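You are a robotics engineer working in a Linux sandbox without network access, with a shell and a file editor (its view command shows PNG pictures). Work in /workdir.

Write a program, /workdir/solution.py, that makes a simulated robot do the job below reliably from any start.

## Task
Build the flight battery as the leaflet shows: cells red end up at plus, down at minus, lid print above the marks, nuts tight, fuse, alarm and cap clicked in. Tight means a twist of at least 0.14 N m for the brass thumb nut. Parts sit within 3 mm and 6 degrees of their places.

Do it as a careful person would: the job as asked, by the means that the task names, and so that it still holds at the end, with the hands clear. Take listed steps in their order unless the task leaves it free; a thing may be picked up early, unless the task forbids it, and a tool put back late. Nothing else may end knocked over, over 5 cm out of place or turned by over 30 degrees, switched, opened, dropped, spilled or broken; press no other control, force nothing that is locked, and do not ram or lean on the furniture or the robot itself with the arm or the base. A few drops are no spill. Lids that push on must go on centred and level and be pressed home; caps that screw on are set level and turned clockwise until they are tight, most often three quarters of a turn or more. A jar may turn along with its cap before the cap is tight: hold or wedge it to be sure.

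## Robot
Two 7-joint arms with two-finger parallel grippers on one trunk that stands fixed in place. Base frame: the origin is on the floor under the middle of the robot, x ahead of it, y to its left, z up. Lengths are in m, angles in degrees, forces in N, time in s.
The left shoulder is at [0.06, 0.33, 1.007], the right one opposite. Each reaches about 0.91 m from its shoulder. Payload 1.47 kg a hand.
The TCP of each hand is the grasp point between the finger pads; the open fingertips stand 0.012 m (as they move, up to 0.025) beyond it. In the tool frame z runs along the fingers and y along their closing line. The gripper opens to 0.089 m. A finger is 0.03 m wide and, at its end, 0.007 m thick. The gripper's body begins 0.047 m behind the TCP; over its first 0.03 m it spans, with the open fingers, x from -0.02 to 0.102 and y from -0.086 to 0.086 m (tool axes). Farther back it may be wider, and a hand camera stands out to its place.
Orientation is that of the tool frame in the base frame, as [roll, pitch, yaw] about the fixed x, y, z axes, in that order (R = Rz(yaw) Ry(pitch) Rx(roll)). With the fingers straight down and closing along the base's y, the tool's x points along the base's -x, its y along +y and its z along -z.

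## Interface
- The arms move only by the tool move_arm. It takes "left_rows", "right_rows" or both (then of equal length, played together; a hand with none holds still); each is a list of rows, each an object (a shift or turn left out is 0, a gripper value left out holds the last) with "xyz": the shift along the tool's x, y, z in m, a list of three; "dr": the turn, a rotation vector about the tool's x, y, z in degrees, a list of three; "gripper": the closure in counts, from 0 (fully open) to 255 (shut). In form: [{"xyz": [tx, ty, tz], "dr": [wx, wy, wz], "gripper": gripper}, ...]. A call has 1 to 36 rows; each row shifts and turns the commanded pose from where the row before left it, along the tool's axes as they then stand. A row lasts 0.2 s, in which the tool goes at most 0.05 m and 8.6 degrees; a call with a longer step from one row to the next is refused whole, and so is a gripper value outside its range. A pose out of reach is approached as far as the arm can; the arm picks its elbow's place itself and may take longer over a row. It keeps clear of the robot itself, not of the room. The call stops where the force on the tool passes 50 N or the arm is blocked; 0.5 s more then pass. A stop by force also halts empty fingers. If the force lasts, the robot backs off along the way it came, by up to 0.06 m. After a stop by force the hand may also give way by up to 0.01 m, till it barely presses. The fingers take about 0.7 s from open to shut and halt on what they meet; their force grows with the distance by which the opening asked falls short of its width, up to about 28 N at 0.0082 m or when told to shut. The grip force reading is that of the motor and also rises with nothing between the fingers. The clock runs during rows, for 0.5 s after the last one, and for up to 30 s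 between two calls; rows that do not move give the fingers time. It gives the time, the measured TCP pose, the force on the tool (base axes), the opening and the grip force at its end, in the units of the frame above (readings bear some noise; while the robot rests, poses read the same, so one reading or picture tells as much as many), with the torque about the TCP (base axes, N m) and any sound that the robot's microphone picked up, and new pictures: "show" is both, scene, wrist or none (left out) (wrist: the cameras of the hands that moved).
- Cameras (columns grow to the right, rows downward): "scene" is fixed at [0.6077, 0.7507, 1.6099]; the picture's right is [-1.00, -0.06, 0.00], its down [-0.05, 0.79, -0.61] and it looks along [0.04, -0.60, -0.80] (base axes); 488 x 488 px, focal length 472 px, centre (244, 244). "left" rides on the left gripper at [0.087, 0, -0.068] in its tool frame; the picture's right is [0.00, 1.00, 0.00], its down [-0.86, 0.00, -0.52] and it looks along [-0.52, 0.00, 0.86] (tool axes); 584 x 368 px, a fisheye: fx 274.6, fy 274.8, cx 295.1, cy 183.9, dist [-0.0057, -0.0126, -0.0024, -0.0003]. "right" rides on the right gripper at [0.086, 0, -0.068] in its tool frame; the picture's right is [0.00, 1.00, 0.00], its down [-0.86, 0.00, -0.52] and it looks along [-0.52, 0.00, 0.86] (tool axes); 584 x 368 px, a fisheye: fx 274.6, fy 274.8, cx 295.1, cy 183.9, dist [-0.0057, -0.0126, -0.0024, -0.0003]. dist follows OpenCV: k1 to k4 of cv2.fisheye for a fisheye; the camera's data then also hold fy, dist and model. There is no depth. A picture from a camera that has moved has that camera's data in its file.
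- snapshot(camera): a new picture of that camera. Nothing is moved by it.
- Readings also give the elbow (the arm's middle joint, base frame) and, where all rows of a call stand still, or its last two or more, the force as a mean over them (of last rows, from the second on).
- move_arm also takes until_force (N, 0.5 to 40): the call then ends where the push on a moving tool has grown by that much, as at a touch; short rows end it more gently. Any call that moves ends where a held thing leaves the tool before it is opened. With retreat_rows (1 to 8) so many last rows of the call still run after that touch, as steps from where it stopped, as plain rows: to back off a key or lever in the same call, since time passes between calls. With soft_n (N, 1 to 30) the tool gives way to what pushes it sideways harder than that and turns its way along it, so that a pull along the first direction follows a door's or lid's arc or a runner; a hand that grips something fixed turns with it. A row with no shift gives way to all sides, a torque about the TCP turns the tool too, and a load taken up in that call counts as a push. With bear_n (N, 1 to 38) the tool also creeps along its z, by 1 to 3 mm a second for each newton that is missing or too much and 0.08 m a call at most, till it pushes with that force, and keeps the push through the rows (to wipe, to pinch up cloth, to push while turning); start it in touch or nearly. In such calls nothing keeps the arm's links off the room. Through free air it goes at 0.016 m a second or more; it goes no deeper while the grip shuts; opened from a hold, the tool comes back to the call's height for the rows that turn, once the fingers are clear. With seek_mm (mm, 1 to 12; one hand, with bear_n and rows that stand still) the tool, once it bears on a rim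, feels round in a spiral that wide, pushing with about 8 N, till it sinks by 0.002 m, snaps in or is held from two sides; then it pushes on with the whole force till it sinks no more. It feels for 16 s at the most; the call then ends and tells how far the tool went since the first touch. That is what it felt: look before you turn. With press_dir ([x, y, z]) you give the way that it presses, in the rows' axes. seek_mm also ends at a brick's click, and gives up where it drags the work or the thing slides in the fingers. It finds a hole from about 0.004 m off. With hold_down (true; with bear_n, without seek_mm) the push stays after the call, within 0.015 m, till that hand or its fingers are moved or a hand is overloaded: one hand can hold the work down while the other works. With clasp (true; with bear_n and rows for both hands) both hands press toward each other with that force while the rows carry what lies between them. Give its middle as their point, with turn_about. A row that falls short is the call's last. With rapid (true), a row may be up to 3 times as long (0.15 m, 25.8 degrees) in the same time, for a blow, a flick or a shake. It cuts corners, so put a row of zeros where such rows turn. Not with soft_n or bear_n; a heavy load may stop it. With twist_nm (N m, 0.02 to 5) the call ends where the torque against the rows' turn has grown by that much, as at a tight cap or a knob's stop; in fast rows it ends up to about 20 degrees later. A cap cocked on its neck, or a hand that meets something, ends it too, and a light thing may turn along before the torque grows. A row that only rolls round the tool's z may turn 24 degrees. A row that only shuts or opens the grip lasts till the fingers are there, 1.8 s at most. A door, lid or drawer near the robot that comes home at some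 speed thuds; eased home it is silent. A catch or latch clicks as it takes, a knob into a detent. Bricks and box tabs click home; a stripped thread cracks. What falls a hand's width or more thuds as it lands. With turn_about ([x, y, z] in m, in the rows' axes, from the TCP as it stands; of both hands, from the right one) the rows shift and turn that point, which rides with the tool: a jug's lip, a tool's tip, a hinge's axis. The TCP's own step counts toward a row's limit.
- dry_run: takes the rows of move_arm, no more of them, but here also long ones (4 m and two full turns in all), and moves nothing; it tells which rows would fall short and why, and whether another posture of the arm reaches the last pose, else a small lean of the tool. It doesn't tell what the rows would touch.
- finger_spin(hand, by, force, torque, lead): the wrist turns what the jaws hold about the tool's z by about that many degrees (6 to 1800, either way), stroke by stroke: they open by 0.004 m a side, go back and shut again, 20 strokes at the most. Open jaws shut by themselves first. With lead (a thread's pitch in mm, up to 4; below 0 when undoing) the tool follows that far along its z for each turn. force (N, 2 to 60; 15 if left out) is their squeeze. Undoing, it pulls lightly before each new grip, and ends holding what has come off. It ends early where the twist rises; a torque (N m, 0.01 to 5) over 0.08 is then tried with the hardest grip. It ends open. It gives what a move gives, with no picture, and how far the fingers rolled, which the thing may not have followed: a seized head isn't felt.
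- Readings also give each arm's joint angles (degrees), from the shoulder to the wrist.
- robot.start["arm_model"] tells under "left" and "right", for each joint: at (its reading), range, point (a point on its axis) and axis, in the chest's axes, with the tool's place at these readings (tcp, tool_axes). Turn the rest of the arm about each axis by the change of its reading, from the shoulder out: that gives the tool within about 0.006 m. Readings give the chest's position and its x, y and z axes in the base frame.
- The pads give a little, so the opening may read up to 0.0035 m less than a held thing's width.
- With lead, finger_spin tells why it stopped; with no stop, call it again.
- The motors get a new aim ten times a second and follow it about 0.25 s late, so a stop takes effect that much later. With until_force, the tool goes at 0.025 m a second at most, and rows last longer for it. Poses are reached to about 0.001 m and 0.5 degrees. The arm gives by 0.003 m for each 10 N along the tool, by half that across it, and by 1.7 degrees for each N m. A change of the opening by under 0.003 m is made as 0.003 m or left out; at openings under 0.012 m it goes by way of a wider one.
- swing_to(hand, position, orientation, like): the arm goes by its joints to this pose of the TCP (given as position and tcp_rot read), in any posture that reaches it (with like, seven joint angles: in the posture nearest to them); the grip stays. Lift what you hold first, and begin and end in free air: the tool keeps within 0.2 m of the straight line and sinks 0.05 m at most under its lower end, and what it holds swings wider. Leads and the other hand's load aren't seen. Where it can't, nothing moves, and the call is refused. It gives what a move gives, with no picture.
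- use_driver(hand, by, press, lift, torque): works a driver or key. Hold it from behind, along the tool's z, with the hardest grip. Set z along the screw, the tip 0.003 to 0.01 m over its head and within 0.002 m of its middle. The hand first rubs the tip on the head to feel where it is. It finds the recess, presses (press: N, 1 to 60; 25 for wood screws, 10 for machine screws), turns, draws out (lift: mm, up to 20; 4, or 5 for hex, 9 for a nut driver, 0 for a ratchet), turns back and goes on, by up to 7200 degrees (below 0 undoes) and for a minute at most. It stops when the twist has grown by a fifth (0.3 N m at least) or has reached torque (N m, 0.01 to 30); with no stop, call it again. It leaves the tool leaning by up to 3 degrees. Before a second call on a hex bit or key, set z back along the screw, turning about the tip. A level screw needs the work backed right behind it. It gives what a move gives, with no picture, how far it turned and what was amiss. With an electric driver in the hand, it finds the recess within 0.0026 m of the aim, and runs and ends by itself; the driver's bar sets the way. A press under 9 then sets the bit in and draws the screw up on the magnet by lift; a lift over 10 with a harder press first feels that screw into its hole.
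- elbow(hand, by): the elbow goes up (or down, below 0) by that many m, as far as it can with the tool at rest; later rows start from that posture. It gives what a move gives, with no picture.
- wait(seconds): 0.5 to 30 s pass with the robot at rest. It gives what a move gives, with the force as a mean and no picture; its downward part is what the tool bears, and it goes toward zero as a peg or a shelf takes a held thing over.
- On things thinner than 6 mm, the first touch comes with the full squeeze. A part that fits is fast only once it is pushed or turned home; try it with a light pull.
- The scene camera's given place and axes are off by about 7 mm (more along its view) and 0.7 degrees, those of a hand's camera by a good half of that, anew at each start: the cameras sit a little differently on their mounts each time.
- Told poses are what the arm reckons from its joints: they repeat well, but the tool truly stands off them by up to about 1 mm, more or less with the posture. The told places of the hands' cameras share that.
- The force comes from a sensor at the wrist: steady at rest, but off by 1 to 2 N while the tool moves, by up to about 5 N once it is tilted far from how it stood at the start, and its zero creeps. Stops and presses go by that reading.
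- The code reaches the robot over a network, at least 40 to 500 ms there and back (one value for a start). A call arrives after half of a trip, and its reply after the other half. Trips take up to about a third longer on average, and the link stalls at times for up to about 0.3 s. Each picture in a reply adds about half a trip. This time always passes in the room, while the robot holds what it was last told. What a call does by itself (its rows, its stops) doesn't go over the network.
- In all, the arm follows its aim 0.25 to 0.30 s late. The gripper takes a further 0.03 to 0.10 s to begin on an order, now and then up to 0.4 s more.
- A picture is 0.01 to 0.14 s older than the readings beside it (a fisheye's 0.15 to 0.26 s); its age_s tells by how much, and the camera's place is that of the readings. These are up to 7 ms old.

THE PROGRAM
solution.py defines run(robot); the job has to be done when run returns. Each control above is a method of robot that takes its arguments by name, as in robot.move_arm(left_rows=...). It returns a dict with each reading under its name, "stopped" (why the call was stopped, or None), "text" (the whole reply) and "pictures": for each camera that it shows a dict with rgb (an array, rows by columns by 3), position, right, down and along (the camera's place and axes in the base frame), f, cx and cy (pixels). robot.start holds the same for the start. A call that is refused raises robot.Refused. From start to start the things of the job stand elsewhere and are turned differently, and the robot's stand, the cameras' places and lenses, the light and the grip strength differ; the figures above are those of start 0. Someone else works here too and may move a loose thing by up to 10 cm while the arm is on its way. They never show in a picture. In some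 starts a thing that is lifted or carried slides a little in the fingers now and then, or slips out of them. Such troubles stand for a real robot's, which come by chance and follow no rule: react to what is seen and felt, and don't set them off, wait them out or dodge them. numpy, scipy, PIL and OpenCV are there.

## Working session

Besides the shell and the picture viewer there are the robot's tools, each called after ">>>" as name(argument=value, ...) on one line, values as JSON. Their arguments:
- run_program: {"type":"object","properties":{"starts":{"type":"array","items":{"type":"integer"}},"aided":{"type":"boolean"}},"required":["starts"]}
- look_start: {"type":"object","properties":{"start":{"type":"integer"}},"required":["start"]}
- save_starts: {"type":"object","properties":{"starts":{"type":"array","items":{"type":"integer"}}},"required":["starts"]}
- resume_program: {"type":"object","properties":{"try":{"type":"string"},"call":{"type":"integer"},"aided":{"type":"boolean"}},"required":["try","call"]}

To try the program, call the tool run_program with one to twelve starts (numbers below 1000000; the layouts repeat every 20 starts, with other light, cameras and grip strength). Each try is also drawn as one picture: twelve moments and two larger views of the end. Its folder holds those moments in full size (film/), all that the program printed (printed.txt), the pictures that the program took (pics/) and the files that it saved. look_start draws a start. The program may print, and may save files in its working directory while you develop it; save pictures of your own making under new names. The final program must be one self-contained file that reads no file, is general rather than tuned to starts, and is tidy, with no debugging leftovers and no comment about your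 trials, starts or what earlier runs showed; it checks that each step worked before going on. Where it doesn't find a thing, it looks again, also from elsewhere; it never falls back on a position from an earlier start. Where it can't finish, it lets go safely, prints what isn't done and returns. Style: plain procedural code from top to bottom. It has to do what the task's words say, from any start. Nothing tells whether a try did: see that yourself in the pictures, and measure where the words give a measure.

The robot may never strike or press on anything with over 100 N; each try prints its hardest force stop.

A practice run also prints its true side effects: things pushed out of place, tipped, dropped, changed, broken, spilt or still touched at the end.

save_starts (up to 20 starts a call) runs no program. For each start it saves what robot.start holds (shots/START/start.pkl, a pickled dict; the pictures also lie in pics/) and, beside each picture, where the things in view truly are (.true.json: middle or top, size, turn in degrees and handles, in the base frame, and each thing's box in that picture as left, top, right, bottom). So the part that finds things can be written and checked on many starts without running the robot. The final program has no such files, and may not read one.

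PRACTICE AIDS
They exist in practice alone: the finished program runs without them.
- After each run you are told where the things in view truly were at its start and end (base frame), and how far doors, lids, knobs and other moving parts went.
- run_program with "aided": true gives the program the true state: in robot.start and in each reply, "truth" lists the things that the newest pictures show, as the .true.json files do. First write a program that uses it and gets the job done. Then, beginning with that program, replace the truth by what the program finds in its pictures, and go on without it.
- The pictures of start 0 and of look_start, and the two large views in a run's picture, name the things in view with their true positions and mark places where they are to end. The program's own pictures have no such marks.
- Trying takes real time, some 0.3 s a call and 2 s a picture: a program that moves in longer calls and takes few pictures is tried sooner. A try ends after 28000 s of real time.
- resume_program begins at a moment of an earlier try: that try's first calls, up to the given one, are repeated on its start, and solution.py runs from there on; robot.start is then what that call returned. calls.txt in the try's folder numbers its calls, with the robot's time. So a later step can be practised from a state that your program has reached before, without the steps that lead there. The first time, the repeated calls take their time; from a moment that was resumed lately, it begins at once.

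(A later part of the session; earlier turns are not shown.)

```bash
cd /workdir/dev; cat src/c_vision.py
```

```text
# ---------------------------------------------------------------- pictures

# Against the table's grey: log red/green, log blue/green, their spreads, least and most brightness.
COLOURS = {
    "table": (0.0, 0.0, 0.04, 0.05, 0.76, 1.15), "wood": (0.21, -0.36, 0.04, 0.08, 0.65, 1.55),
    "orange": (0.5, -0.53, 0.09, 0.14, 0.4, 1.8), "red": (1.0, -0.1, 0.2, 0.12, 0.65, 1.7),
    "brass": (0.26, -0.88, 0.06, 0.17, 0.55, 1.3), "yellow": (0.26, -1.08, 0.05, 0.2, 1.15, 2.0),
    "lime": (0.02, -0.56, 0.05, 0.13, 0.6, 1.8), "green": (-0.6, -0.58, 0.15, 0.11, 0.5, 1.4),
    "blue": (-0.4, 0.35, 0.17, 0.11, 0.45, 1.5), "slate": (0.0, 0.02, 0.05, 0.06, 0.25, 0.68),
    "black": (0.0, -0.01, 0.06, 0.08, 0.0, 0.45), "steel": (0.0, 0.0, 0.06, 0.07, 1.12, 2.0),
    "white": (0.04, -0.06, 0.06, 0.07, 1.1, 2.2),
}
NAMES = list(COLOURS)
WORTH = 120  # edge points err alike, so a body counts for no more than this many in one picture
CROSS = cv2.getStructuringElement(cv2.MORPH_CROSS, (3, 3))


def project(view, points):
    """Pixels of points given in the camera's frame."""
    x, y, z = points[..., 0], points[..., 1], points[..., 2]
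    fx, fy, cx, cy, *dist = view["lens"]
    off = np.sqrt(x * x + y * y) + 1e-9
    angle = np.arctan2(off, z)
    square = angle * angle
    scale = angle / off * (1 + square * (dist[0] + square * (dist[1] + square * (dist[2] + square * dist[3]))))
    return np.stack([cx + fx * x * scale, cy + fy * y * scale], -1).astype(points.dtype)


def pixels_of(view, points):
    return project(view, carry(inverse(view["camera"]), points))


def in_picture(view, pixels, border=4):
    limit = np.array(view["rgb"].shape[1::-1]) - 1 - border
    return (((pixels > border) & (pixels < limit)).all(-1)
            & (np.linalg.norm(pixels - view["lens"][2:4], axis=-1) < view["lens"][0] - border))


def sample(image, pixels, how=cv2.INTER_LINEAR):
    return cv2.remap(image, np.asarray(pixels, np.float32), None, how)


@lru_cache(maxsize=None)
def coarse_rays(lens, size):
    """The rays of a picture at half its size, in the camera's frame."""
    rows, columns = np.mgrid[0.5:size[0]:2, 0.5:size[1]:2]
    x, y = (columns - lens[2]) / lens[0], (rows - lens[3]) / lens[1]
    angle = off = np.hypot(x, y) + 1e-9
    for _ in range(8):
        angle = off / np.polyval([*lens[:3:-1], 1], angle ** 2)
    return np.dstack([x / off * np.sin(angle), y / off * np.sin(angle), np.cos(angle)]).astype(np.float32)


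def hand_thing(hand):
    return {"kind": "hand", "shape": hand_shape(round(readings[hand + "_gripper_width"] / MM)), "pose": tool(hand)}


def tool(hand):
    rotation = Rotation.from_euler("xyz", readings[hand + "_tcp_rot"], degrees=True).as_matrix()
    return frame(readings[hand + "_position"], rotation)


def view_from(hand, picture):
    axes = Rotation.from_matrix(np.transpose([picture["right"], picture["down"], picture["along"]])).as_matrix()
    own = hand_thing(hand)
    own["shape"] = {**own["shape"], "blocks": own["shape"]["blocks"][:-4]}
    return {"rgb": np.asarray(picture["rgb"]), "hands": [own, hand_thing(OTHER[hand])], "hand": hand,
            "width": readings[hand + "_gripper_width"],
            "lens": tuple(map(float, (picture["f"], picture["fy"], picture["cx"], picture["cy"], *picture["dist"]))),
            "camera": frame(picture["position"], axes) @ mounts.get(hand, np.eye(4))}


def table_grey(view):
    """The colour of the bare table, from the plain pixels whose rays end on it."""
    rays = coarse_rays(view["lens"], view["rgb"].shape[:2]) @ view["camera"][:3, :3].T
    spots = view["camera"][:3, 3] + rays * (TABLE - view["camera"][2, 3]) / np.minimum(rays[..., 2:], -1e-3)
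    rgb = view["rgb"][::2, ::2].astype(np.float32)
    plain = (np.abs(spots[..., :2] - (0.7, 0)) < (0.2, 0.6)).all(-1) & (np.ptp(rgb, axis=2) < 0.25 * rgb.max(2))
    plain &= rgb[..., 1] > 0.6 * np.percentile(rgb[..., 1], 70)
    if plain.mean() > 0.08:
        whites[view["hand"]] = np.median(rgb[plain], axis=0)
    return whites.get(view["hand"], np.full(3, 110, np.float32))


def likeness(view):
    """For each colour, how like it each pixel is, from 0 to 255."""
    if "likeness" not in view:
        rgb = cv2.GaussianBlur(view["rgb"].astype(np.float32), (0, 0), 0.6) / table_grey(view)
        red, green, blue = np.log(np.moveaxis(rgb, 2, 0) + 0.1)
        light = np.log(rgb.max(2) + 0.01)
        layers = []
        for warm, cool, warm_spread, cool_spread, least, most in COLOURS.values():
            beyond = np.clip(light, float(np.log(least + 0.01)), float(np.log(most))) - light
            square = ((red - green - warm) / warm_spread) ** 2 + ((blue - green - cool) / cool_spread) ** 2
            layers.append((255 / (1 + (square + (beyond / 0.06) ** 2) / 8) ** 4).astype(np.uint8))
        view["likeness"] = np.array(layers)
    return view["likeness"]


def paint(view, thing):
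    """Adds a thing to what a picture is expected to show."""
    eye, shape = inverse(thing["pose"]) @ view["camera"], thing["shape"]
    points = carry(inverse(eye), shape["edges"][0])
    pixels = project(view, points[points[:, 2] > 0]) / 2
    if len(pixels):
        (left, top), (right, bottom) = np.maximum([pixels.min(0) - 2, pixels.max(0) + 3], 0).astype(int)
        rays, label, depth = (image[top:bottom, left:right] for image in (
            coarse_rays(view["lens"], view["rgb"].shape[:2]), view["label"], view["depth"]))
        far, found = (a.reshape(depth.shape) for a in
                      cast(shape["blocks"], eye[:3, 3], rays.reshape(-1, 3) @ eye[:3, :3].T))
        nearer = far < depth
        depth[nearer] = (far + 0.02 * (found == 0) * (thing["kind"] in BOARDS))[nearer]
        label[nearer] = np.array([NAMES.index(b["colour"]) if b["colour"] != "hole" else 0
                                  for b in shape["blocks"]])[found[nearer]]


def expect(views, known):
    """Sets what the pictures should show with only the known things there."""
    for view in views:
        inside = in_picture(view, project(view, coarse_rays(view["lens"], view["rgb"].shape[:2])))
        view["label"], view["depth"] = np.zeros(inside.shape, np.uint8), np.float32(2) * inside
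        for thing in known + view["hands"]:
            paint(view, thing)


def evidence(view, colours):
    """How much better each colour explains the pixels than the known things do, and those things' distances."""
    like = likeness(view)
    label, depth = (cv2.resize(view[name], like.shape[:0:-1], interpolation=cv2.INTER_NEAREST)
                    for name in ("label", "depth"))
    known = np.maximum(np.take_along_axis(like, label[None], 0)[0], like[0]).astype(np.float32)
    gains = []
    for colour in colours:
        own, rival = like[NAMES.index(colour)], known if colour == "wood" else np.maximum(known, like[1]) + 3
        gain = (own - rival) / (own + rival + 5)
        # Blur takes about a pixel off each coloured patch.
        gains.append(gain if colour in ("slate", "black", "wood") else cv2.dilate(gain, CROSS))
    return gains, depth


# ---------------------------------------------------------------- finding parts by their colours

def blocked(eye, points, others, slack=MM):
    """Which points the other things hide from the eye."""
    rays, far = unit(points - eye), np.linalg.norm(points - eye, axis=1)
    hidden = np.zeros(len(points), bool)
    for other in others:
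        offset, back = middle_of(other) - eye, inverse(other["pose"])
        near = np.linalg.norm(offset - rays * np.clip(rays @ offset, 0, far)[:, None], axis=1)
        near = near < other["shape"]["radius"]
        if near.any():
            depth = cast(other["shape"]["blocks"], carry(back, eye), rays[near] @ back[:3, :3].T)[0]
            hidden[near] |= depth < far[near] - slack
    return hidden


def likely_spots(kind, views, count, near, within):
    """The places over the table where a kind's colour shows unexplained in most pictures."""
    shape = shape_of(kind)
    colour = KEY_COLOURS.get(kind, shape["blocks"][0]["colour"])
    step = 4 * MM
    plan = np.moveaxis(np.mgrid[0.46:0.96:step, -0.66:0.66:step], 0, -1).astype(np.float32)
    heights = {"cell": (13, 40), "panel": (6, 52)}.get(kind, (20,) if stands_level(kind) else (5, 10, 15))
    shelves = (28, 62, 84, 102, 116) if pack_parts() else ()  # heights at which a part may lie on the pack
    points = np.stack([np.dstack([plan, np.full(plan.shape[:2], TABLE + h * MM, np.float32)]) for h in heights + shelves])
    allowed = np.linalg.norm(points[..., :2] - near[:2], axis=-1) < within
    allowed[len(heights):] &= over_pack(points[len(heights):])
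    total, seen = np.zeros((2,) + points.shape[:-1], np.float32)
    for view in views:
        (gain,), depth = evidence(view, [colour])
        for layer, spots in enumerate(carry(inverse(view["camera"]).astype(np.float32), points)):
            pixels = project(view, spots)
            visible = sample(depth, pixels, cv2.INTER_NEAREST) > np.linalg.norm(spots, axis=-1)
            total[layer] += sample(gain, pixels) * visible
            seen[layer] += visible
    blur = np.clip(0.3 * shape["radius"] / step, 1, 14) if kind != "cell" else 1.5
    strength = np.maximum(total / (seen + 0.5), 0)
    strength = ndimage.gaussian_filter(strength, (0, blur, blur)) * allowed
    peaks = np.argwhere((strength == ndimage.maximum_filter(strength, (3, 5, 5))) & (strength > 0.1 * strength.max()))
    return [points[tuple(peak)] for peak in sorted(peaks, key=lambda peak: -strength[tuple(peak)])[:count]]


def views_of(views, spot, radius):
    """The nearest few pictures that show a place."""
    usable = [view for view in views if in_picture(view, pixels_of(view, spot), -radius / 2 / MM)]
    return sorted(usable, key=lambda view: np.linalg.norm(view["camera"][:3, 3] - spot))[:4]


def scorer(shape, usable, spot):
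    """A function that gives, for poses near the spot, the picture area explained and the area shown."""
    colours, starts = np.unique(shape["colours"], return_index=True)
    layers = [evidence(view, colours) for view in usable]

    def score(poses):
        explained, shown = np.zeros((2, len(poses)))
        for view, (gains, depth) in zip(usable, layers):
            seen = (inverse(view["camera"]) @ poses).astype(np.float32)
            points = shape["points"] @ seen[:, :3, :3].transpose(0, 2, 1) + seen[:, None, :3, 3]
            middles = seen[:, :3, :3] @ shape["middle"] + seen[:, :3, 3]
            sights = (-np.einsum("nij,ni->nj", seen[:, :3, :3], middles) @ SIGHTS.T).argmax(1)
            pixels, far = project(view, points), np.sqrt(np.einsum("...i,...i", points, points))
            areas = shape["areas"][sights] * (sample(depth, pixels, cv2.INTER_NEAREST) > far - 2 * MM)
            areas *= (float(np.linalg.norm(view["camera"][:3, 3] - spot)) / far) ** 2
            for gain, first, last in zip(gains, starts, [*starts[1:], None]):
                explained += (sample(gain, pixels[:, first:last]) * areas[:, first:last]).sum(1)
            shown += areas.sum(1)
        return explained / max(len(usable), 1), shown / max(len(usable), 1)
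    return score


def height_of(shape, poses):
    """How far each pose holds a body above the table and the boards; below 0 where it sinks in."""
    points = shape["corners"] @ poses[..., :3, :3].swapaxes(-1, -2) + poses[..., None, :3, 3]
    heights = points[..., 2] - TABLE
    for board in things:
        if board["kind"] in BOARDS and board["shape"] is not shape:
            plate = distance_to(board["shape"]["blocks"][0], carry(inverse(board["pose"]), points))
            heights = np.minimum(heights, plate)
    return heights.min(-1)


def climb(shape, merit, poses, steps, free=(1, 1, 1, 1, 1, 1)):
    """Improves each pose by trial steps along and about its axes; gives the poses best first."""
    levers = np.sqrt((shape["half"] ** 2).sum() - shape["half"] ** 2)
    moves = np.diag(np.r_[1, 1, 1, 1.3 / levers])[np.array(free, bool)]
    pivot, rows = frame(shape["middle"]), np.arange(len(poses))
    merits = merit(poses)
    for step in steps:
        trials = poses[:, None] @ (pivot @ twisted(np.r_[moves, -moves] * step) @ inverse(pivot))
        found = merit(trials.reshape(-1, 4, 4)).reshape(len(poses), -1)
        ahead, behind = np.hsplit(found, 2)
        bend = np.maximum(2 * merits[:, None] - ahead - behind, 1e-6)
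        joint = poses @ pivot @ twisted(np.clip((ahead - behind) / 2 / bend, -1, 1) @ moves * step) @ inverse(pivot)
        trials = np.concatenate([trials, joint[:, None], poses[:, None]], 1)
        found = np.c_[found, merit(joint), merits]
        poses, merits = trials[rows, found.argmax(1)], found.max(1)
    return poses[np.argsort(-merits)]


def ways_up(kind):
    """Directions in a part's frame that may point up as it lies."""
    if stands_level(kind):
        return [Z]
    if kind in ("cell", "nut"):
        return [turn(Y, angle) @ Z for angle in range(0, 181, 30)]
    ups = [up for up in product((-1, 0, 1), repeat=3) if any(up) and (up[1], up[0]) >= (0, 0)]
    if kind in ("lid", "grid", "panel"):
        return [np.array(up, float) for up in (*ups, (0, -1, 0)) if np.abs(up).sum() == 1 and not up[0]]
    return unit(np.array(ups, float))


def sameness(kind, one, other):
    """How far apart two poses of a part are, in m, where turns that leave it as it looks don't count."""
    shape = shape_of(kind)
    axes = [Z] if kind in ("cell", "nut") else [X, Y] if kind == "panel" else [X, Z]
    cosines = [(one[:3, :3] @ axis) @ (other[:3, :3] @ axis) for axis in axes]
    cosines = [c if axis is Z or stands_level(kind) or kind == "lid" else abs(c) for c, axis in zip(cosines, axes)]
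    apart = np.linalg.norm(carry(one, shape["middle"]) - carry(other, shape["middle"]))
    return apart + np.arccos(np.clip(min(cosines), -1, 1)) * shape["radius"]


def distinct(kind, poses, count):
    kept = []
    for pose in poses:
        if len(kept) < count and all(sameness(kind, pose, other) > 5 * MM for other in kept):
            kept.append(pose)
    return np.array(kept)


def flipped(shape, pose, axis, degrees):
    return pose @ frame(shape["middle"], turn(axis, degrees)) @ frame(-shape["middle"])


def settled(shape, pose):
    """The pose turned onto its nearest face and let down onto what is under it."""
    down = np.eye(3)[np.abs(pose[2, :3]).argmax()]
    middle = frame(carry(pose, shape["middle"]))
    pose = middle @ frame(rotation=turn_onto(pose[:3, :3] @ down * np.sign(pose[2, :3] @ down), Z)) @ inverse(middle) @ pose
    return shifted(pose, -height_of(shape, shifted(pose, 0.01 * Z)) * Z + 0.01 * Z)


def thing_near(kind, views, spot, guesses=()):
    """The resting thing near the spot that explains the pictures' colours and edges best."""
    shape = shape_of(kind)
    views = views_of(views, spot, shape["radius"])
    score = scorer(shape, views, spot)
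    planar, long = stands_level(kind), shape["radius"] > 0.06
    free = (1, 1, 0, 0, 0, 1) if planar else (1, 1, 1, 1, 1, kind not in ("cell", "nut"))

    def merit(poses):
        height = 0 if planar else height_of(shape, poses) / MM
        return score(poses)[0] - 0.03 * np.maximum(-height - 1, 0) - 0.025 * np.clip(height - 1.5, 0, 8)

    seeds = []
    for up in ways_up(kind):
        poses = np.array([frame(spot, turn(Z, yaw) @ turn_onto(up, Z)) for yaw in range(0, 360, 12)])
        poses = poses @ frame(-shape["middle"])
        sink = carry(poses[0], shape["edges"][0])[:, 2].min() - TABLE - (0 if planar else 4 * MM)
        poses[:, 2, 3] -= min(sink, 0) if over_pack(spot) else sink
        merits = merit(poses)
        peaks = np.flatnonzero((merits >= np.roll(merits, 1)) & (merits >= np.roll(merits, -1)))
        seeds += list(poses[peaks[np.argsort(-merits[peaks])[:4 if planar else 2]]])
    step = np.clip(0.15 * shape["radius"], 2.5 * MM, 12 * MM)
    poses = distinct(kind, climb(shape, merit, np.array(seeds), step * np.array([1, 1, 0.7]), free), 7)
    poses = climb(shape, merit, poses, np.geomspace(0.7 * step, 1.2 * MM, 6), free)
    if long:
        variants = [poses[0] @ frame(X * shift * MM) for shift in (-50, -25, 25, 50)]
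    else:
        variants = [flipped(shape, poses[0], *way) for way in ((Z, 180), (X, 180), (Y, 90), (Y, -90))]
    poses = climb(shape, merit, np.r_[poses, variants], np.array([3, 2, 1.5, 1, 0.7, 0.5]) * MM, free)
    poses = distinct(kind, poses, 3 if planar else 6)
    doubt = spread((8, 8, 0.3), (0.2, 0.2, 4)) if planar else spread(3, 8)
    reaches = (12, 9, 6, 4, 3, 2) if long else (4, 3, 2, 1.5)

    def sharpened(pose):
        thing = new_thing(kind, pose)
        (good, count), = measure([[thing]], views, [doubt], reaches=reaches)
        (explained,), (shown,) = score(thing["pose"][None])
        upright = thing["pose"][2, 2] > 0.96
        return {**thing, "match": explained / (shown + 0.05), "fit": good / (count + 10), "edges": count,
                "merit": merit(thing["pose"][None])[0] + 0.1 * upright}

    merits = merit(poses)
    guesses = [*guesses, settled(shape, poses[0])] if long and not planar else guesses
    found = [sharpened(pose) for pose in [*poses[merits >= merits[0] - 0.25], *guesses]]
    if kind in (*BOARDS, "lid"):
        found += [sharpened(flipped(shape, thing["pose"], Z, 180)) for thing in found[:2]]
    most = max(thing["edges"] for thing in found) + 10
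    for thing in found:
        thing["merit"] += (2 * thing["fit"] - 0.8) * thing["edges"] / most
    return max(found, key=lambda thing: thing["merit"])


def search(kind, views, near, within, tries=3):
    """The best unexplained thing of a kind that the pictures show within a distance of a place, or None."""
    found = []
    for spot in likely_spots(kind, views, tries, near, within):
        thing = thing_near(kind, views, spot)
        if thing["match"] > 0.55 and thing["fit"] > 0.7:
            return thing
        if thing["match"] > 0.2 and thing["fit"] > 0.25:
            found.append(thing)
    return max(found, key=lambda thing: thing["merit"], default=None)


def find_border(views, xs, length):
    """The pose of a straight border on the table's plane that runs roughly along y for that length, or None.
    The xs go from its darker side to its brighter one."""
    ys, steps, found = np.arange(-0.5, 0.5, 4 * MM), 0, []
    for view in views:
        pixels = pixels_of(view, np.concatenate(np.meshgrid(xs, ys, TABLE, indexing="ij"), 2))
        light = sample((view["rgb"] / table_grey(view)).min(2), pixels)
        clear = in_picture(view, pixels) & (light > 0.6)
        steps += np.clip(light[2:] - light[:-2], 0, 0.15) * (clear[2:] & clear[:-2])
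    rows, columns = np.indices((len(xs) - 2, len(ys)))
    for slope in np.arange(-0.45, 0.451, 0.005) if views else ():
        sheared = sample(steps, np.dstack([columns, rows + slope * ys / (xs[1] - xs[0])]))
        means = ndimage.uniform_filter1d(sheared, round(length / np.hypot(1, slope) / (4 * MM)), mode="constant")
        row, column = np.unravel_index(means.argmax(), means.shape)
        found.append((means.max(), xs[row + 1] + slope * ys[column], ys[column], -np.arctan(slope) / DEGREE))
    strength, x, y, heading = max(found, default=(0, 0, 0, 0))
    return frame((x, y, TABLE), turn(Z, heading)) if strength > 0.15 else None


# ---------------------------------------------------------------- measuring by edges

def edge_lines(view, camera, points, tangents):
    """For edge points in the base frame: their pixels, the picture's directions across them, and how many
    pixels they go that way as they move along each axis."""
    back = inverse(camera)
    pixels = project(view, carry(back, points))
    slopes = np.stack([project(view, carry(back, points + 1e-5 * axis)) - pixels for axis in (X, Y, Z)], -1) / 1e-5
    across = unit(np.einsum("nij,nj->ni", slopes, tangents))[:, ::-1] * (-1, 1)
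    return pixels, across, np.einsum("ni,nij->nj", across, slopes)


def rises(view, pixels, across, steps):
    """How the colour changes at steps across each edge point."""
    line = pixels[:, None] + across[:, None] * np.r_[steps[0] - 0.5, steps, steps[-1] + 0.5][:, None]
    corner = np.clip(line.min((0, 1)) - 5, 0, np.array(view["rgb"].shape[1::-1]) - 8).astype(int)
    right, bottom = np.maximum(line.max((0, 1)) + 6, corner + 8).astype(int)
    image = cv2.GaussianBlur(view["rgb"][corner[1]:bottom, corner[0]:right].astype(np.float32), (0, 0), 0.6)
    along = across[:, None, ::-1] * (1, -1)
    profile = sum(sample(image, line - corner + side * along, cv2.INTER_CUBIC) for side in (-0.7, 0.7)) / 2
    return profile[:, 2:] - profile[:, :-2]


def likely_offsets(view, thing, eye, points, lines, reach, ways):
    """The edge points' offsets under the one shift of a thing that puts its colours on the right sides of them.
    The ways are the three directions of that shift, each as long as it is free."""
    pixels, across, slopes = lines
    steps, back, blocks = np.arange(-reach - 4, reach + 4.1, 0.5), inverse(thing["pose"]), thing["shape"]["blocks"]
    names = np.array([-1 if block["colour"] in ("hole", "steel") else NAMES.index(block["colour"]) for block in blocks] + [-1])
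    sides = [names[cast(blocks, carry(back, eye), unit(points + side * unit(slopes) - eye) @ back[:3, :3].T)[1]]
             for side in (-0.6 * MM, 0.6 * MM)]
    votes = 0.06 * np.sqrt(np.minimum(np.linalg.norm(rises(view, pixels, across, steps), axis=2), 60))
    for sign, colours in zip((-1, 1), sides):
        for colour in set(colours[(sides[0] != sides[1]) & (colours >= 0)]):
            rows = (colours == colour) & (sides[0] != sides[1])
            like = sample(likeness(view)[colour], pixels[rows, None] + across[rows, None] * steps[:, None])
            like = np.minimum(like / 80, 1)
            votes[rows] += sign * ndimage.correlate1d(like, np.sign(np.arange(-8, 9)) / 8, mode="nearest")
    shifts = np.mgrid[-7:8, -7:8, -7:8].reshape(3, -1) / 7
    shifts = shifts[:, np.linalg.norm(shifts, axis=0) <= 1]
    offsets = np.clip(slopes @ ways @ shifts * reach / np.median(np.linalg.norm(slopes, axis=1)), -reach - 4, reach + 4)
    met = np.take_along_axis(votes, np.round(2 * (offsets - steps[0])).astype(int), 1).mean(0)
    return offsets[:, (met - 0.04 * (shifts ** 2).sum(0)).argmax()]


def edge_offsets(view, lines, reach, likely=0, outward=None):
    """How many pixels across each edge point the picture's edge lies, and the weight of that. With outward,
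    only steps from dark to light that way count."""
    pixels, across, slopes = lines
    pixels, steps = pixels + across * np.reshape(likely, (-1, 1)), np.arange(-reach - 0.5, reach + 0.6, 0.5)
    rise = rises(view, pixels, across, steps)
    if outward is None:
        rise = np.linalg.norm(rise, axis=2)
    else:
        rise = np.maximum(rise.sum(2) * np.sign((slopes * outward).sum(1))[:, None], 0)
    before, at, after, steps = rise[:, :-2], rise[:, 1:-1], rise[:, 2:], steps[1:-1]
    merit = np.sqrt(at) * (at >= before) * (at >= after) * np.exp(-(steps / reach) ** 2)
    peak = np.arange(len(pixels)), merit.argmax(1)
    offsets = steps[peak[1]] + ((before - after) / 4 / np.minimum(before - 2 * at + after, -1e-6))[peak]
    weights = np.clip((at[peak] - 3) / 15, 0, 1) * (merit[peak] > 0) * in_picture(view, pixels, reach + 3)
    return likely + offsets, weights / (1 + (4 * offsets / reach) ** 2) * (2 / reach) ** 2


def twist_terms(pose, points, slopes):
    """The slopes with a twist of the pose that carries the points."""
    local = slopes @ pose[:3, :3]
    return np.c_[local, np.cross(carry(inverse(pose), points), local)]


def visible_edges(thing, eye, others):
    points, tangents = outline_samples(thing["shape"], carry(inverse(thing["pose"]), eye))
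    points, tangents = carry(thing["pose"], points), tangents @ thing["pose"][:3, :3].T
    keep = ~blocked(eye, points, [thing]) & (np.abs((unit(points - eye) * tangents).sum(1)) < 0.95)
    points, tangents = points[keep], tangents[keep]
    aside = unit(np.cross(tangents, points - eye)) * 0.8 * MM
    keep = ~blocked(eye, np.r_[points + aside, points - aside], others, 3 * MM).reshape(2, -1).any(0)
    return points[keep], tangents[keep]


def measure(groups, views, doubts, view_doubts=None, reaches=(4, 3, 2, 2, 1.5), axes=None):
    """Fits rigid groups of things to the pictures' edges, each camera being free to shift a little. A doubt is a
    group's spread along and about the given axes, else the base's. The first thing of a group counts most;
    for each of those it gives how many edge points fit, and of how many."""
    origins = [frame(middle_of(group[0]), rotation) for group, rotation in zip(groups, axes or [np.eye(3)] * len(groups))]
    members = [(i, thing, inverse(origins[i]) @ thing["pose"]) for i, group in enumerate(groups) for thing in group]
    origins += [view["camera"] for view in views]
    stiffness = np.concatenate([*doubts, *(view_doubts or [spread(0.4, 0.1)] * len(views))]) ** -2.0
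    twists = np.zeros((len(origins), 6))
    for reach in reaches:
        poses = origins @ twisted(twists)
        matrix, pull = np.diag(stiffness), -stiffness * twists.ravel()
        fits = np.zeros((len(groups), 2))
        for (i, thing, _), (j, view) in product(members, enumerate(views, len(groups))):
            first, eye = thing is groups[i][0], poses[j][:3, 3]
            if reach > 4 and not first:
                continue
            points, tangents = visible_edges(thing, eye, all_but(thing) + view["hands"])
            inside = in_picture(view, project(view, carry(inverse(poses[j]), points)), 6)
            points, tangents = points[inside], tangents[inside]
            if len(points):
                lines = edge_lines(view, poses[j], points, tangents)
                ways = origins[i][:3, :3] * doubts[i][:3] / doubts[i][:3].max()
                likely = likely_offsets(view, thing, eye, points, lines, reach, ways) if reach > 4 else 0
                offsets, weights = edge_offsets(view, lines, min(reach, 4), likely)
                fits[i] += np.multiply(first, (((weights > 0.05) & (np.abs(offsets) < 0.8)).sum(), len(points)))
                weights = weights * WORTH / (WORTH + len(points)) * (1 if first else 0.3)
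                terms = np.c_[twist_terms(poses[i], points, lines[2]), -twist_terms(poses[j], points, lines[2])]
                columns = np.r_[6 * i:6 * i + 6, 6 * j:6 * j + 6]
                matrix[np.ix_(columns, columns)] += terms.T @ (terms * weights[:, None])
                pull[columns] += terms.T @ (weights * offsets)
        twists += np.linalg.solve(matrix, pull).reshape(-1, 6)
        for i, thing, offset in members:
            thing["pose"] = origins[i] @ twisted(twists[i]) @ offset
    for view, twist in zip(views, twists[len(groups):]):
        view["refined"] = view["camera"] @ twisted(twist)
    return fits


def calibrate(hand, views):
    """Finds how a camera sits on its mount from the outline of its own fingers at several openings."""
    stiffness, twist = spread(3.5, 0.25) ** -2.0, np.zeros(6)
    for reach in (28, 20, 14, 10, 6, 4, 3, 2, 2, 1.5, 1.5):
        matrix, pull, fits = np.diag(stiffness), -stiffness * twist, []
        for view in views:
            blocks, pose, camera = finger_blocks(view["width"]), view["hands"][0]["pose"], view["camera"] @ twisted(twist)
            points, tangents = edge_samples(blocks, MM)
            eye = carry(inverse(pose), camera[:3, 3])
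            aside = unit(np.cross(tangents, points - eye)) * 0.5 * MM
            one, other = (cast(blocks, eye, unit(points + side * aside - eye))[1] >= 0 for side in (-1, 1))
            keep = (one != other) & (points[:, 2] > tip_at(view["width"]) - 24 * MM)
            outward = (aside * np.where(one, 1, -1)[:, None])[keep] @ pose[:3, :3].T
            points, tangents = carry(pose, points[keep]), tangents[keep] @ pose[:3, :3].T
            lines = edge_lines(view, camera, points, tangents)
            offsets, weights = edge_offsets(view, lines, reach, outward=outward)
            terms = -twist_terms(camera, points, lines[2])
            matrix += terms.T @ (terms * weights[:, None])
            pull += terms.T @ (weights * offsets)
            fits += list((weights > 0.05) & (np.abs(offsets) < 0.8))
        twist += np.linalg.solve(matrix, pull)
    if np.mean(fits) > 0.6:
        mounts[hand] = twisted(twist)
    return hand in mounts
```

```bash
cd /workdir/dev; cat src/d_motion.py
```

```text
# ---------------------------------------------------------------- the arms

def joints(hand):
    return np.array(readings[hand + "_joint angles"], float)


def shoulder(hand):
    return np.add(readings["chest position"], readings["arm_model"][hand]["point"][0])


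def side_of(hand):
    return np.sign(shoulder(hand)[1])


def chain(hand, angles):
    """For rows of joint angles: the tool's poses, and a point on each joint's axis with that axis."""
    model = readings["arm_model"][hand]
    poses = np.tile(frame(readings["chest position"], np.transpose(readings["chest axes"])), (len(angles), 1, 1))
    axes, points = unit(np.array(model["axis"])), np.array(model["point"])
    turns = twisted(np.pad((angles - model["at"])[..., None] * DEGREE * axes, ((0, 0), (0, 0), (3, 0))))
    turns[..., :3, 3] = points - np.einsum("nkij,kj->nki", turns[..., :3, :3], points)
    pivots, directions = np.zeros((2, len(angles), 7, 3))
    for k in range(7):
        pivots[:, k], directions[:, k] = poses[:, :3] @ np.r_[points[k], 1], poses[:, :3, :3] @ axes[k]
        poses = poses @ turns[:, k]
    return poses @ frame(model["tcp"], np.transpose(model["tool_axes"])), pivots, directions


def stretch(hand, poses):
    """The share of its length that the arm needs for these tool poses."""
    along = poses[..., :3, 2]
    flange = poses[..., :3, 3] - 0.247 * along - shoulder(hand)
    depth = (flange * along).sum(-1)
    return np.hypot(depth, np.linalg.norm(flange - depth[..., None] * along, axis=-1) - 0.076) / 0.649


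def solve_joints(hand, poses, angles, easing=0):
    """Joint angles for the poses from these first guesses, and which of them succeeded. So many of the first
    steps also ease the elbow up."""
    low, high = (np.array(readings["arm_model"][hand]["range"]) + (7, -7)).T
    limits = np.minimum(low, angles), np.maximum(high, angles)
    for step in range(32):
        reached, pivots, axes = chain(hand, angles)
        error = np.c_[poses[:, :3, 3] - reached[:, :3, 3],
                      0.2 * turn_vector(poses[:, :3, :3] @ reached[:, :3, :3].swapaxes(1, 2))]
        slopes = np.concatenate([np.cross(axes, reached[:, None, :3, 3] - pivots), 0.2 * axes], 2) * DEGREE
        wish = np.zeros_like(angles)
        if step < easing:
            wish[:, 2], wish[:, 6] = -0.4 * angles[:, 2], np.clip(angles[:, 6], -155, 155) - angles[:, 6]
        rest = error - np.einsum("nk,nki->ni", wish, slopes)
        change = wish + (slopes @ np.linalg.solve(slopes.swapaxes(1, 2) @ slopes + 3e-8 * np.eye(6), rest[..., None]))[..., 0]
        largest = np.abs(change).max(1, keepdims=True)
        if largest.max() < 0.05:
            break
        angles = np.clip(angles + change * 25 / np.maximum(largest, 25), *limits)
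    return angles, np.linalg.norm(error, axis=1) < MM


def posture(hand, pose):
    """An easy posture for a tool pose, or None."""
    if stretch(hand, pose) > 0.992:
        return None
    out = pose[:3, 3] - 0.247 * pose[:3, 2] - shoulder(hand)
    heading = np.arctan2(out[1], out[0]) / DEGREE * readings["arm_model"][hand]["axis"][0][2]
    lean = np.arcsin(pose[:3, 2] @ unit(out * (1, 1, 0))) / DEGREE
    guess = np.array([heading, 15, 0, 95, 0, 70 - lean, 0])
    (reached,), _, (axes,) = chain(hand, guess[None])
    left = reached[:3, :3].T @ pose[:3, :3]
    roll = np.arctan2(left[1, 0] - left[0, 1], left[0, 0] + left[1, 1]) / DEGREE * np.sign(axes[6] @ reached[:3, 2])
    rolls = [roll] if abs(roll) < 120 else [roll, roll - 360 * np.sign(roll)]
    angles, solved = solve_joints(hand, np.array([pose] * len(rolls)),
                                  np.array([np.r_[guess[:6], np.clip(roll, -160, 160)] for roll in rolls]), 22)
    return min(angles[solved], key=strain, default=None)


def strain(angles):
    """A cost for a posture that is twisted, stretched or near a joint's end."""
    return (abs(angles[2]) + max(abs(angles[4]) - 60, 0) + 2 * max(abs(angles[6]) - 140, 0)
            + max(50 - angles[3], 0) + max(angles[3] - 155, 0)) / 30


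def arm_balls(hand, angles):
    """Centres and radii of balls that cover an arm from its elbow to the gripper."""
    (pose,), (pivots,), _ = chain(hand, angles[None])
    centres = np.r_[np.linspace(pivots[3], pivots[5], 6), carry(pose, np.outer((-0.19, -0.25), Z))]
    return centres, np.array([0.075, 0.065, 0.06, 0.06, 0.06, 0.07, 0.05, 0.055])


# ---------------------------------------------------------------- keeping clear

def cloud_of(bodies):
    return np.concatenate([np.zeros((0, 3))] + [carry(body["pose"], body["shape"]["skin"]) for body in bodies])


def arm_skin(hand, angles):
    centres, radii = arm_balls(hand, angles)
    return (centres[:, None] + radii[:, None, None] * SIGHTS[::2]).reshape(-1, 3)


def obstacles(hand):
    """Points on all that a hand must keep off, the other arm included."""
    held, other = [holding[hand]["thing"]] if hand in holding else [], OTHER[hand]
    return np.r_[cloud_of(all_but(*held) + [hand_thing(other)]), arm_skin(other, joints(other))]


def gap(shape, pose, cloud, enough=0.04):
    """The room between a body and a cloud of points, up to what is enough."""
    points = carry(inverse(pose), cloud)
    points = points[(np.abs(points - shape["middle"]) < shape["half"] + enough).all(1)]
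    return min([enough] + [distance_to(block, points).min() for block in shape["blocks"]
                           if len(points) and block["colour"] != "hole"])


def arm_gap(hand, angles, cloud):
    centres, radii = arm_balls(hand, angles)
    apart = np.sqrt(((cloud[::3, None] - centres) ** 2).sum(2).min(0))
    return (np.minimum(apart, centres[:, 2] - TABLE) - radii).min()


def room_at(hand, pose, cloud):
    """The room round a hand and what it holds at a tool pose."""
    bodies = [(hand_thing(hand)["shape"], pose)]
    if hand in holding:
        bodies.append((holding[hand]["thing"]["shape"], pose @ holding[hand]["pose"]))
    return min(min(gap(shape, at, cloud), height_of(shape, at)) for shape, at in bodies)


# ---------------------------------------------------------------- moving

def squeeze_of(grip):
    """The opening to ask for the full grip."""
    return max(grip["width"] - 9 * MM, 0)


def note(reply):
    """Takes in a reply's readings. What a hand holds goes along with it, as long as it keeps the fingers apart."""
    readings.update({name: value for name, value in reply.items() if name != "pictures"})
    sounds.append(str(reply.get("heard")))
    for hand, hold in list(holding.items()):
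        thing = hold["thing"]
        thing["pose"] = tool(hand) @ hold["pose"]
        if readings[hand + "_gripper_width"] < squeeze_of(hold["grip"]) + 1.2 * MM:
            del holding[hand]
            things[:] = all_but(thing)
            raise Setback(f"the {thing['kind']} slipped out of the fingers")
    return reply


def rows_through(start, poses, pace):
    """Rows that lead through the poses, and the pose in which they end. Each makes up for the last one's rounding."""
    rows, at = [], start
    for begin, end in zip([start, *poses], poses):
        twist = twist_between(begin, end)
        count = int(max(np.linalg.norm(twist[:3]) / pace, np.linalg.norm(twist[3:]) / DEGREE / 7)) + 1
        for pose in begin @ twisted(np.outer(np.arange(1, count + 1) / count, twist)):
            step = twist_between(at, pose)
            rows.append({"xyz": step[:3].round(4).tolist(), "dr": np.degrees(step[3:]).round(1).tolist()})
            at = at @ twisted(np.r_[rows[-1]["xyz"], np.radians(rows[-1]["dr"])])
    return rows, at


def move(robot, hand, *poses, pace=0.03, **guard):
    """Moves the tool straight through the poses; gives why it stopped early, or None. Rows count from the
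    commanded pose, about which the measured one scatters, so that pose is kept track of."""
    rows, end = rows_through(aims.pop(hand, tool(hand)), poses, pace)
    for first in range(0, len(rows), 36):
        stopped = note(robot.move_arm(**{hand + "_rows": rows[first:first + 36]}, **guard))["stopped"]
        if stopped:
            return stopped
    if apart(end, tool(hand)) < 3 * MM:
        aims[hand] = end @ twisted(twist_between(end, tool(hand)) * np.repeat((0.25, 0.7), 3))
    return None


def set_opening(robot, hand, width):
    counts = np.interp(-width / MM, (-88.8, -66.8, -44, -22.1, -12, 0), (0, 64, 128, 192, 220, 255))
    note(robot.move_arm(**{hand + "_rows": [{"gripper": round(counts)}]}))


def raised(hand, pose, height):
    """A pose that much higher, and nearer to the shoulder where the arm would be too short."""
    pose = shifted(pose, height * Z)
    inward = unit((shoulder(hand) - pose[:3, 3]) * (1, 1, 0))
    return shifted(pose, inward * min(height, 0.7 * max(stretch(hand, pose) - 0.97, 0)))


def straight_is_clear(hand, start, end, cloud, margin):
    twist = twist_between(start, end)
    count = int(np.linalg.norm(twist[:3]) / 0.02 + np.linalg.norm(twist[3:]) / DEGREE / 8) + 1
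    return all(room_at(hand, start @ twisted(twist * k / count), cloud) > margin for k in range(1, count))


def swing_is_clear(hand, start, end, cloud):
    count = int(np.abs(end - start).max() / 5) + 4
    path = np.linspace(start, end, count)
    return all(room_at(hand, pose, cloud) > 0.022 and arm_gap(hand, angles, cloud) > 0.005
               for angles, pose in zip(path, chain(hand, path)[0]))


def exits(hand, pose, angles, cloud, margin):
    """Poses in free air that a straight line joins with this one, upward or toward the hand's own side,
    each with its distance and its posture."""
    homeward = unit((parking(hand)[:3, 3] - pose[:3, 3]) * (1, 1, 0))
    steps = (0, 0), (0.04, 0), (0.09, 0), (0.15, 0), (0.22, 0), (0.04, 0.08), (0.1, 0.14)
    ends = np.array([raised(hand, shifted(pose, aside * homeward), height) for height, aside in steps])
    postures, solved = solve_joints(hand, ends, np.array([angles] * len(ends)))
    postures[0], solved[0] = angles, True
    return [(apart(pose, end), end, at) for end, at in zip(ends[solved], postures[solved])
            if room_at(hand, end, cloud) > 0.025 and arm_gap(hand, at, cloud) > 0.005
            and straight_is_clear(hand, pose, end, cloud, margin)]


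def route(hand, goal):
    """A clear way to a pose: where to rise to, where to swing to and in which posture. None if there is none."""
    start, cloud = tool(hand), obstacles(hand)
    margin = min(room_at(hand, start, cloud), room_at(hand, goal, cloud), 0.012) - 3 * MM
    final = posture(hand, goal)
    if final is None:
        return None
    if (np.abs(final - joints(hand)).max() < 25 and np.linalg.norm(twist_between(start, goal)[3:]) < 25 * DEGREE
            and straight_is_clear(hand, start, goal, cloud, margin)):
        return start, None, None
    pairs = product(exits(hand, start, joints(hand), cloud, margin), exits(hand, goal, final, cloud, margin))
    for (_, rise, first), (_, top, last) in sorted(pairs, key=lambda pair: np.hypot(pair[0][0], pair[1][0])):
        if swing_is_clear(hand, first, last, cloud):
            return rise, top, last
    return None


def apart(one, other):
    return np.linalg.norm(one[:3, 3] - other[:3, 3])


def swing(robot, hand, pose, angles):
    """Moves by the joints to a pose in a posture, in pieces so that the arm keeps to the way that was checked.
    Where a piece is refused, the tool is led along the same curve. Gives why it stopped early, or None."""
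    pieces = int(np.abs(angles - joints(hand)).max() / (50 if hand in holding else 130)) + 1
    path = np.linspace(joints(hand), angles, 10 * pieces + 1)
    poses = np.r_[chain(hand, path[:-1])[0], [pose]]
    for end in range(10, len(path), 10):
        aims.pop(hand, None)
        euler = Rotation.from_matrix(poses[end, :3, :3]).as_euler("xyz", degrees=True)
        try:
            stopped = note(robot.swing_to(hand=hand, position=poses[end, :3, 3].tolist(), orientation=euler.tolist(),
                                          like=path[end].tolist()))["stopped"]
        except robot.Refused:
            stopped = move(robot, hand, *poses[end - 8:end + 1:2])
        if stopped:
            return stopped
    return None


def travel(robot, hand, goal, make_way=True):
    """Brings the tool to a pose through free air; the other arm steps aside if it has to."""
    way, other = route(hand, goal), OTHER[hand]
    if way is None:
        return make_way and not is_parked(other) and park(robot, other) and travel(robot, hand, goal, False)
    rise, top, angles = way
    stopped = ((apart(rise, tool(hand)) > MM and move(robot, hand, rise))
               or (top is not None and swing(robot, hand, top, angles))
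               or ((top is None or apart(top, goal) > MM) and move(robot, hand, goal)))
    return not stopped and apart(tool(hand), goal) < 4 * MM


def pointing(heading, lean, roll=0):
    """The fingers down and leaning toward a heading; with no roll the camera is on that side."""
    return turn(Z, heading) @ turn(Y, -lean) @ np.diag([1.0, -1, -1]) @ turn(Z, roll)


def parking(hand):
    return frame((0.42, 0.5 * side_of(hand), 1.0), pointing(0, 15))


def is_parked(hand):
    return apart(tool(hand), parking(hand)) < 0.02


def park(robot, hand):
    return hand not in holding and (is_parked(hand) or travel(robot, hand, parking(hand), False))


# ---------------------------------------------------------------- looking

CAMERA = frame((0.0865, 0, -0.068), np.transpose([(0, 1, 0), (-0.8556, 0, -0.5177), (-0.5177, 0, 0.8556)]))


def pictures(robot, *hands):
    """Fresh pictures from the hands' cameras, taken at rest."""
    note(robot.wait(seconds=0.5))
    return [view_from(hand, robot.snapshot(camera=hand)["pictures"][hand]) for hand in hands]


def aimed(rotation, spot, distance, above=0):
    """The tool pose whose camera sees the spot at a distance, so many degrees above the picture's middle."""
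    return frame(spot - rotation @ carry(CAMERA, turn(X, above) @ Z * distance), rotation)


def viewpoints(hand, spot, distance, wish, marks, others, reserved=()):
    """Tool poses with room, best first, from which the camera sees the marks past the other things.
    The wish gives the cost of each direction from the spot to the camera."""
    out = spot - shoulder(hand)
    ahead = np.arctan2(out[1], out[0]) / DEGREE
    rotations = [pointing(ahead, 0, roll) for roll in range(-150, 151, 30)]
    rotations += [pointing(ahead + side, lean, roll) for side in range(-160, 181, 20) for lean in (15, 30, 45, 60, 72)
                  for roll in (range(-150, 181, 30) if lean < 50 else (0, -40, 40, -80, 80)) if abs(side) + lean < 190]
    choices = list(product(rotations, (1, 1.25, 1.6), (-5, 8, 20)))
    poses = np.array([aimed(rotation, spot, distance * scale, above) for rotation, scale, above in choices])
    eyes = (poses @ CAMERA)[:, :3, 3]
    turning = np.linalg.norm(turn_vector(poses[:, :3, :3] @ tool(hand)[:3, :3].T), axis=1)
    across = np.maximum(side_of(hand) * (spot[1] - poses[:, 1, 3] + 0.1 * poses[:, 1, 2]) + 0.04, 0)
    costs = wish(unit(eyes - spot)) + 0.3 * turning + 25 * across * (OTHER[hand] in holding)
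    costs += [3 * scale + abs(above - 8) / 40 for _, scale, above in choices]
    usable = np.flatnonzero((stretch(hand, poses) < 0.98) & (poses[:, 2, 3] > TABLE + 0.045))
    cloud, found = np.r_[obstacles(hand), cloud_of(reserved)], []
    for k in usable[np.argsort(costs[usable])]:
        while found and min(found)[0] <= costs[k]:
            yield poses[found.pop(found.index(min(found)))[1]]
        if room_at(hand, poses[k], cloud) > 0.025 and (hidden := blocked(eyes[k], marks, others).mean()) < 0.7:
            angles = posture(hand, poses[k])
            if angles is not None and strain(angles) < 2.5 and arm_gap(hand, angles, cloud) > 0.02:
                found.append((costs[k] + 3 * hidden + 0.3 * strain(angles), k))
    yield from (poses[k] for _, k in sorted(found))


def take_viewpoint(robot, hand, poses):
    return any(travel(robot, hand, pose, False) for _, pose in zip(range(5), poses))
```

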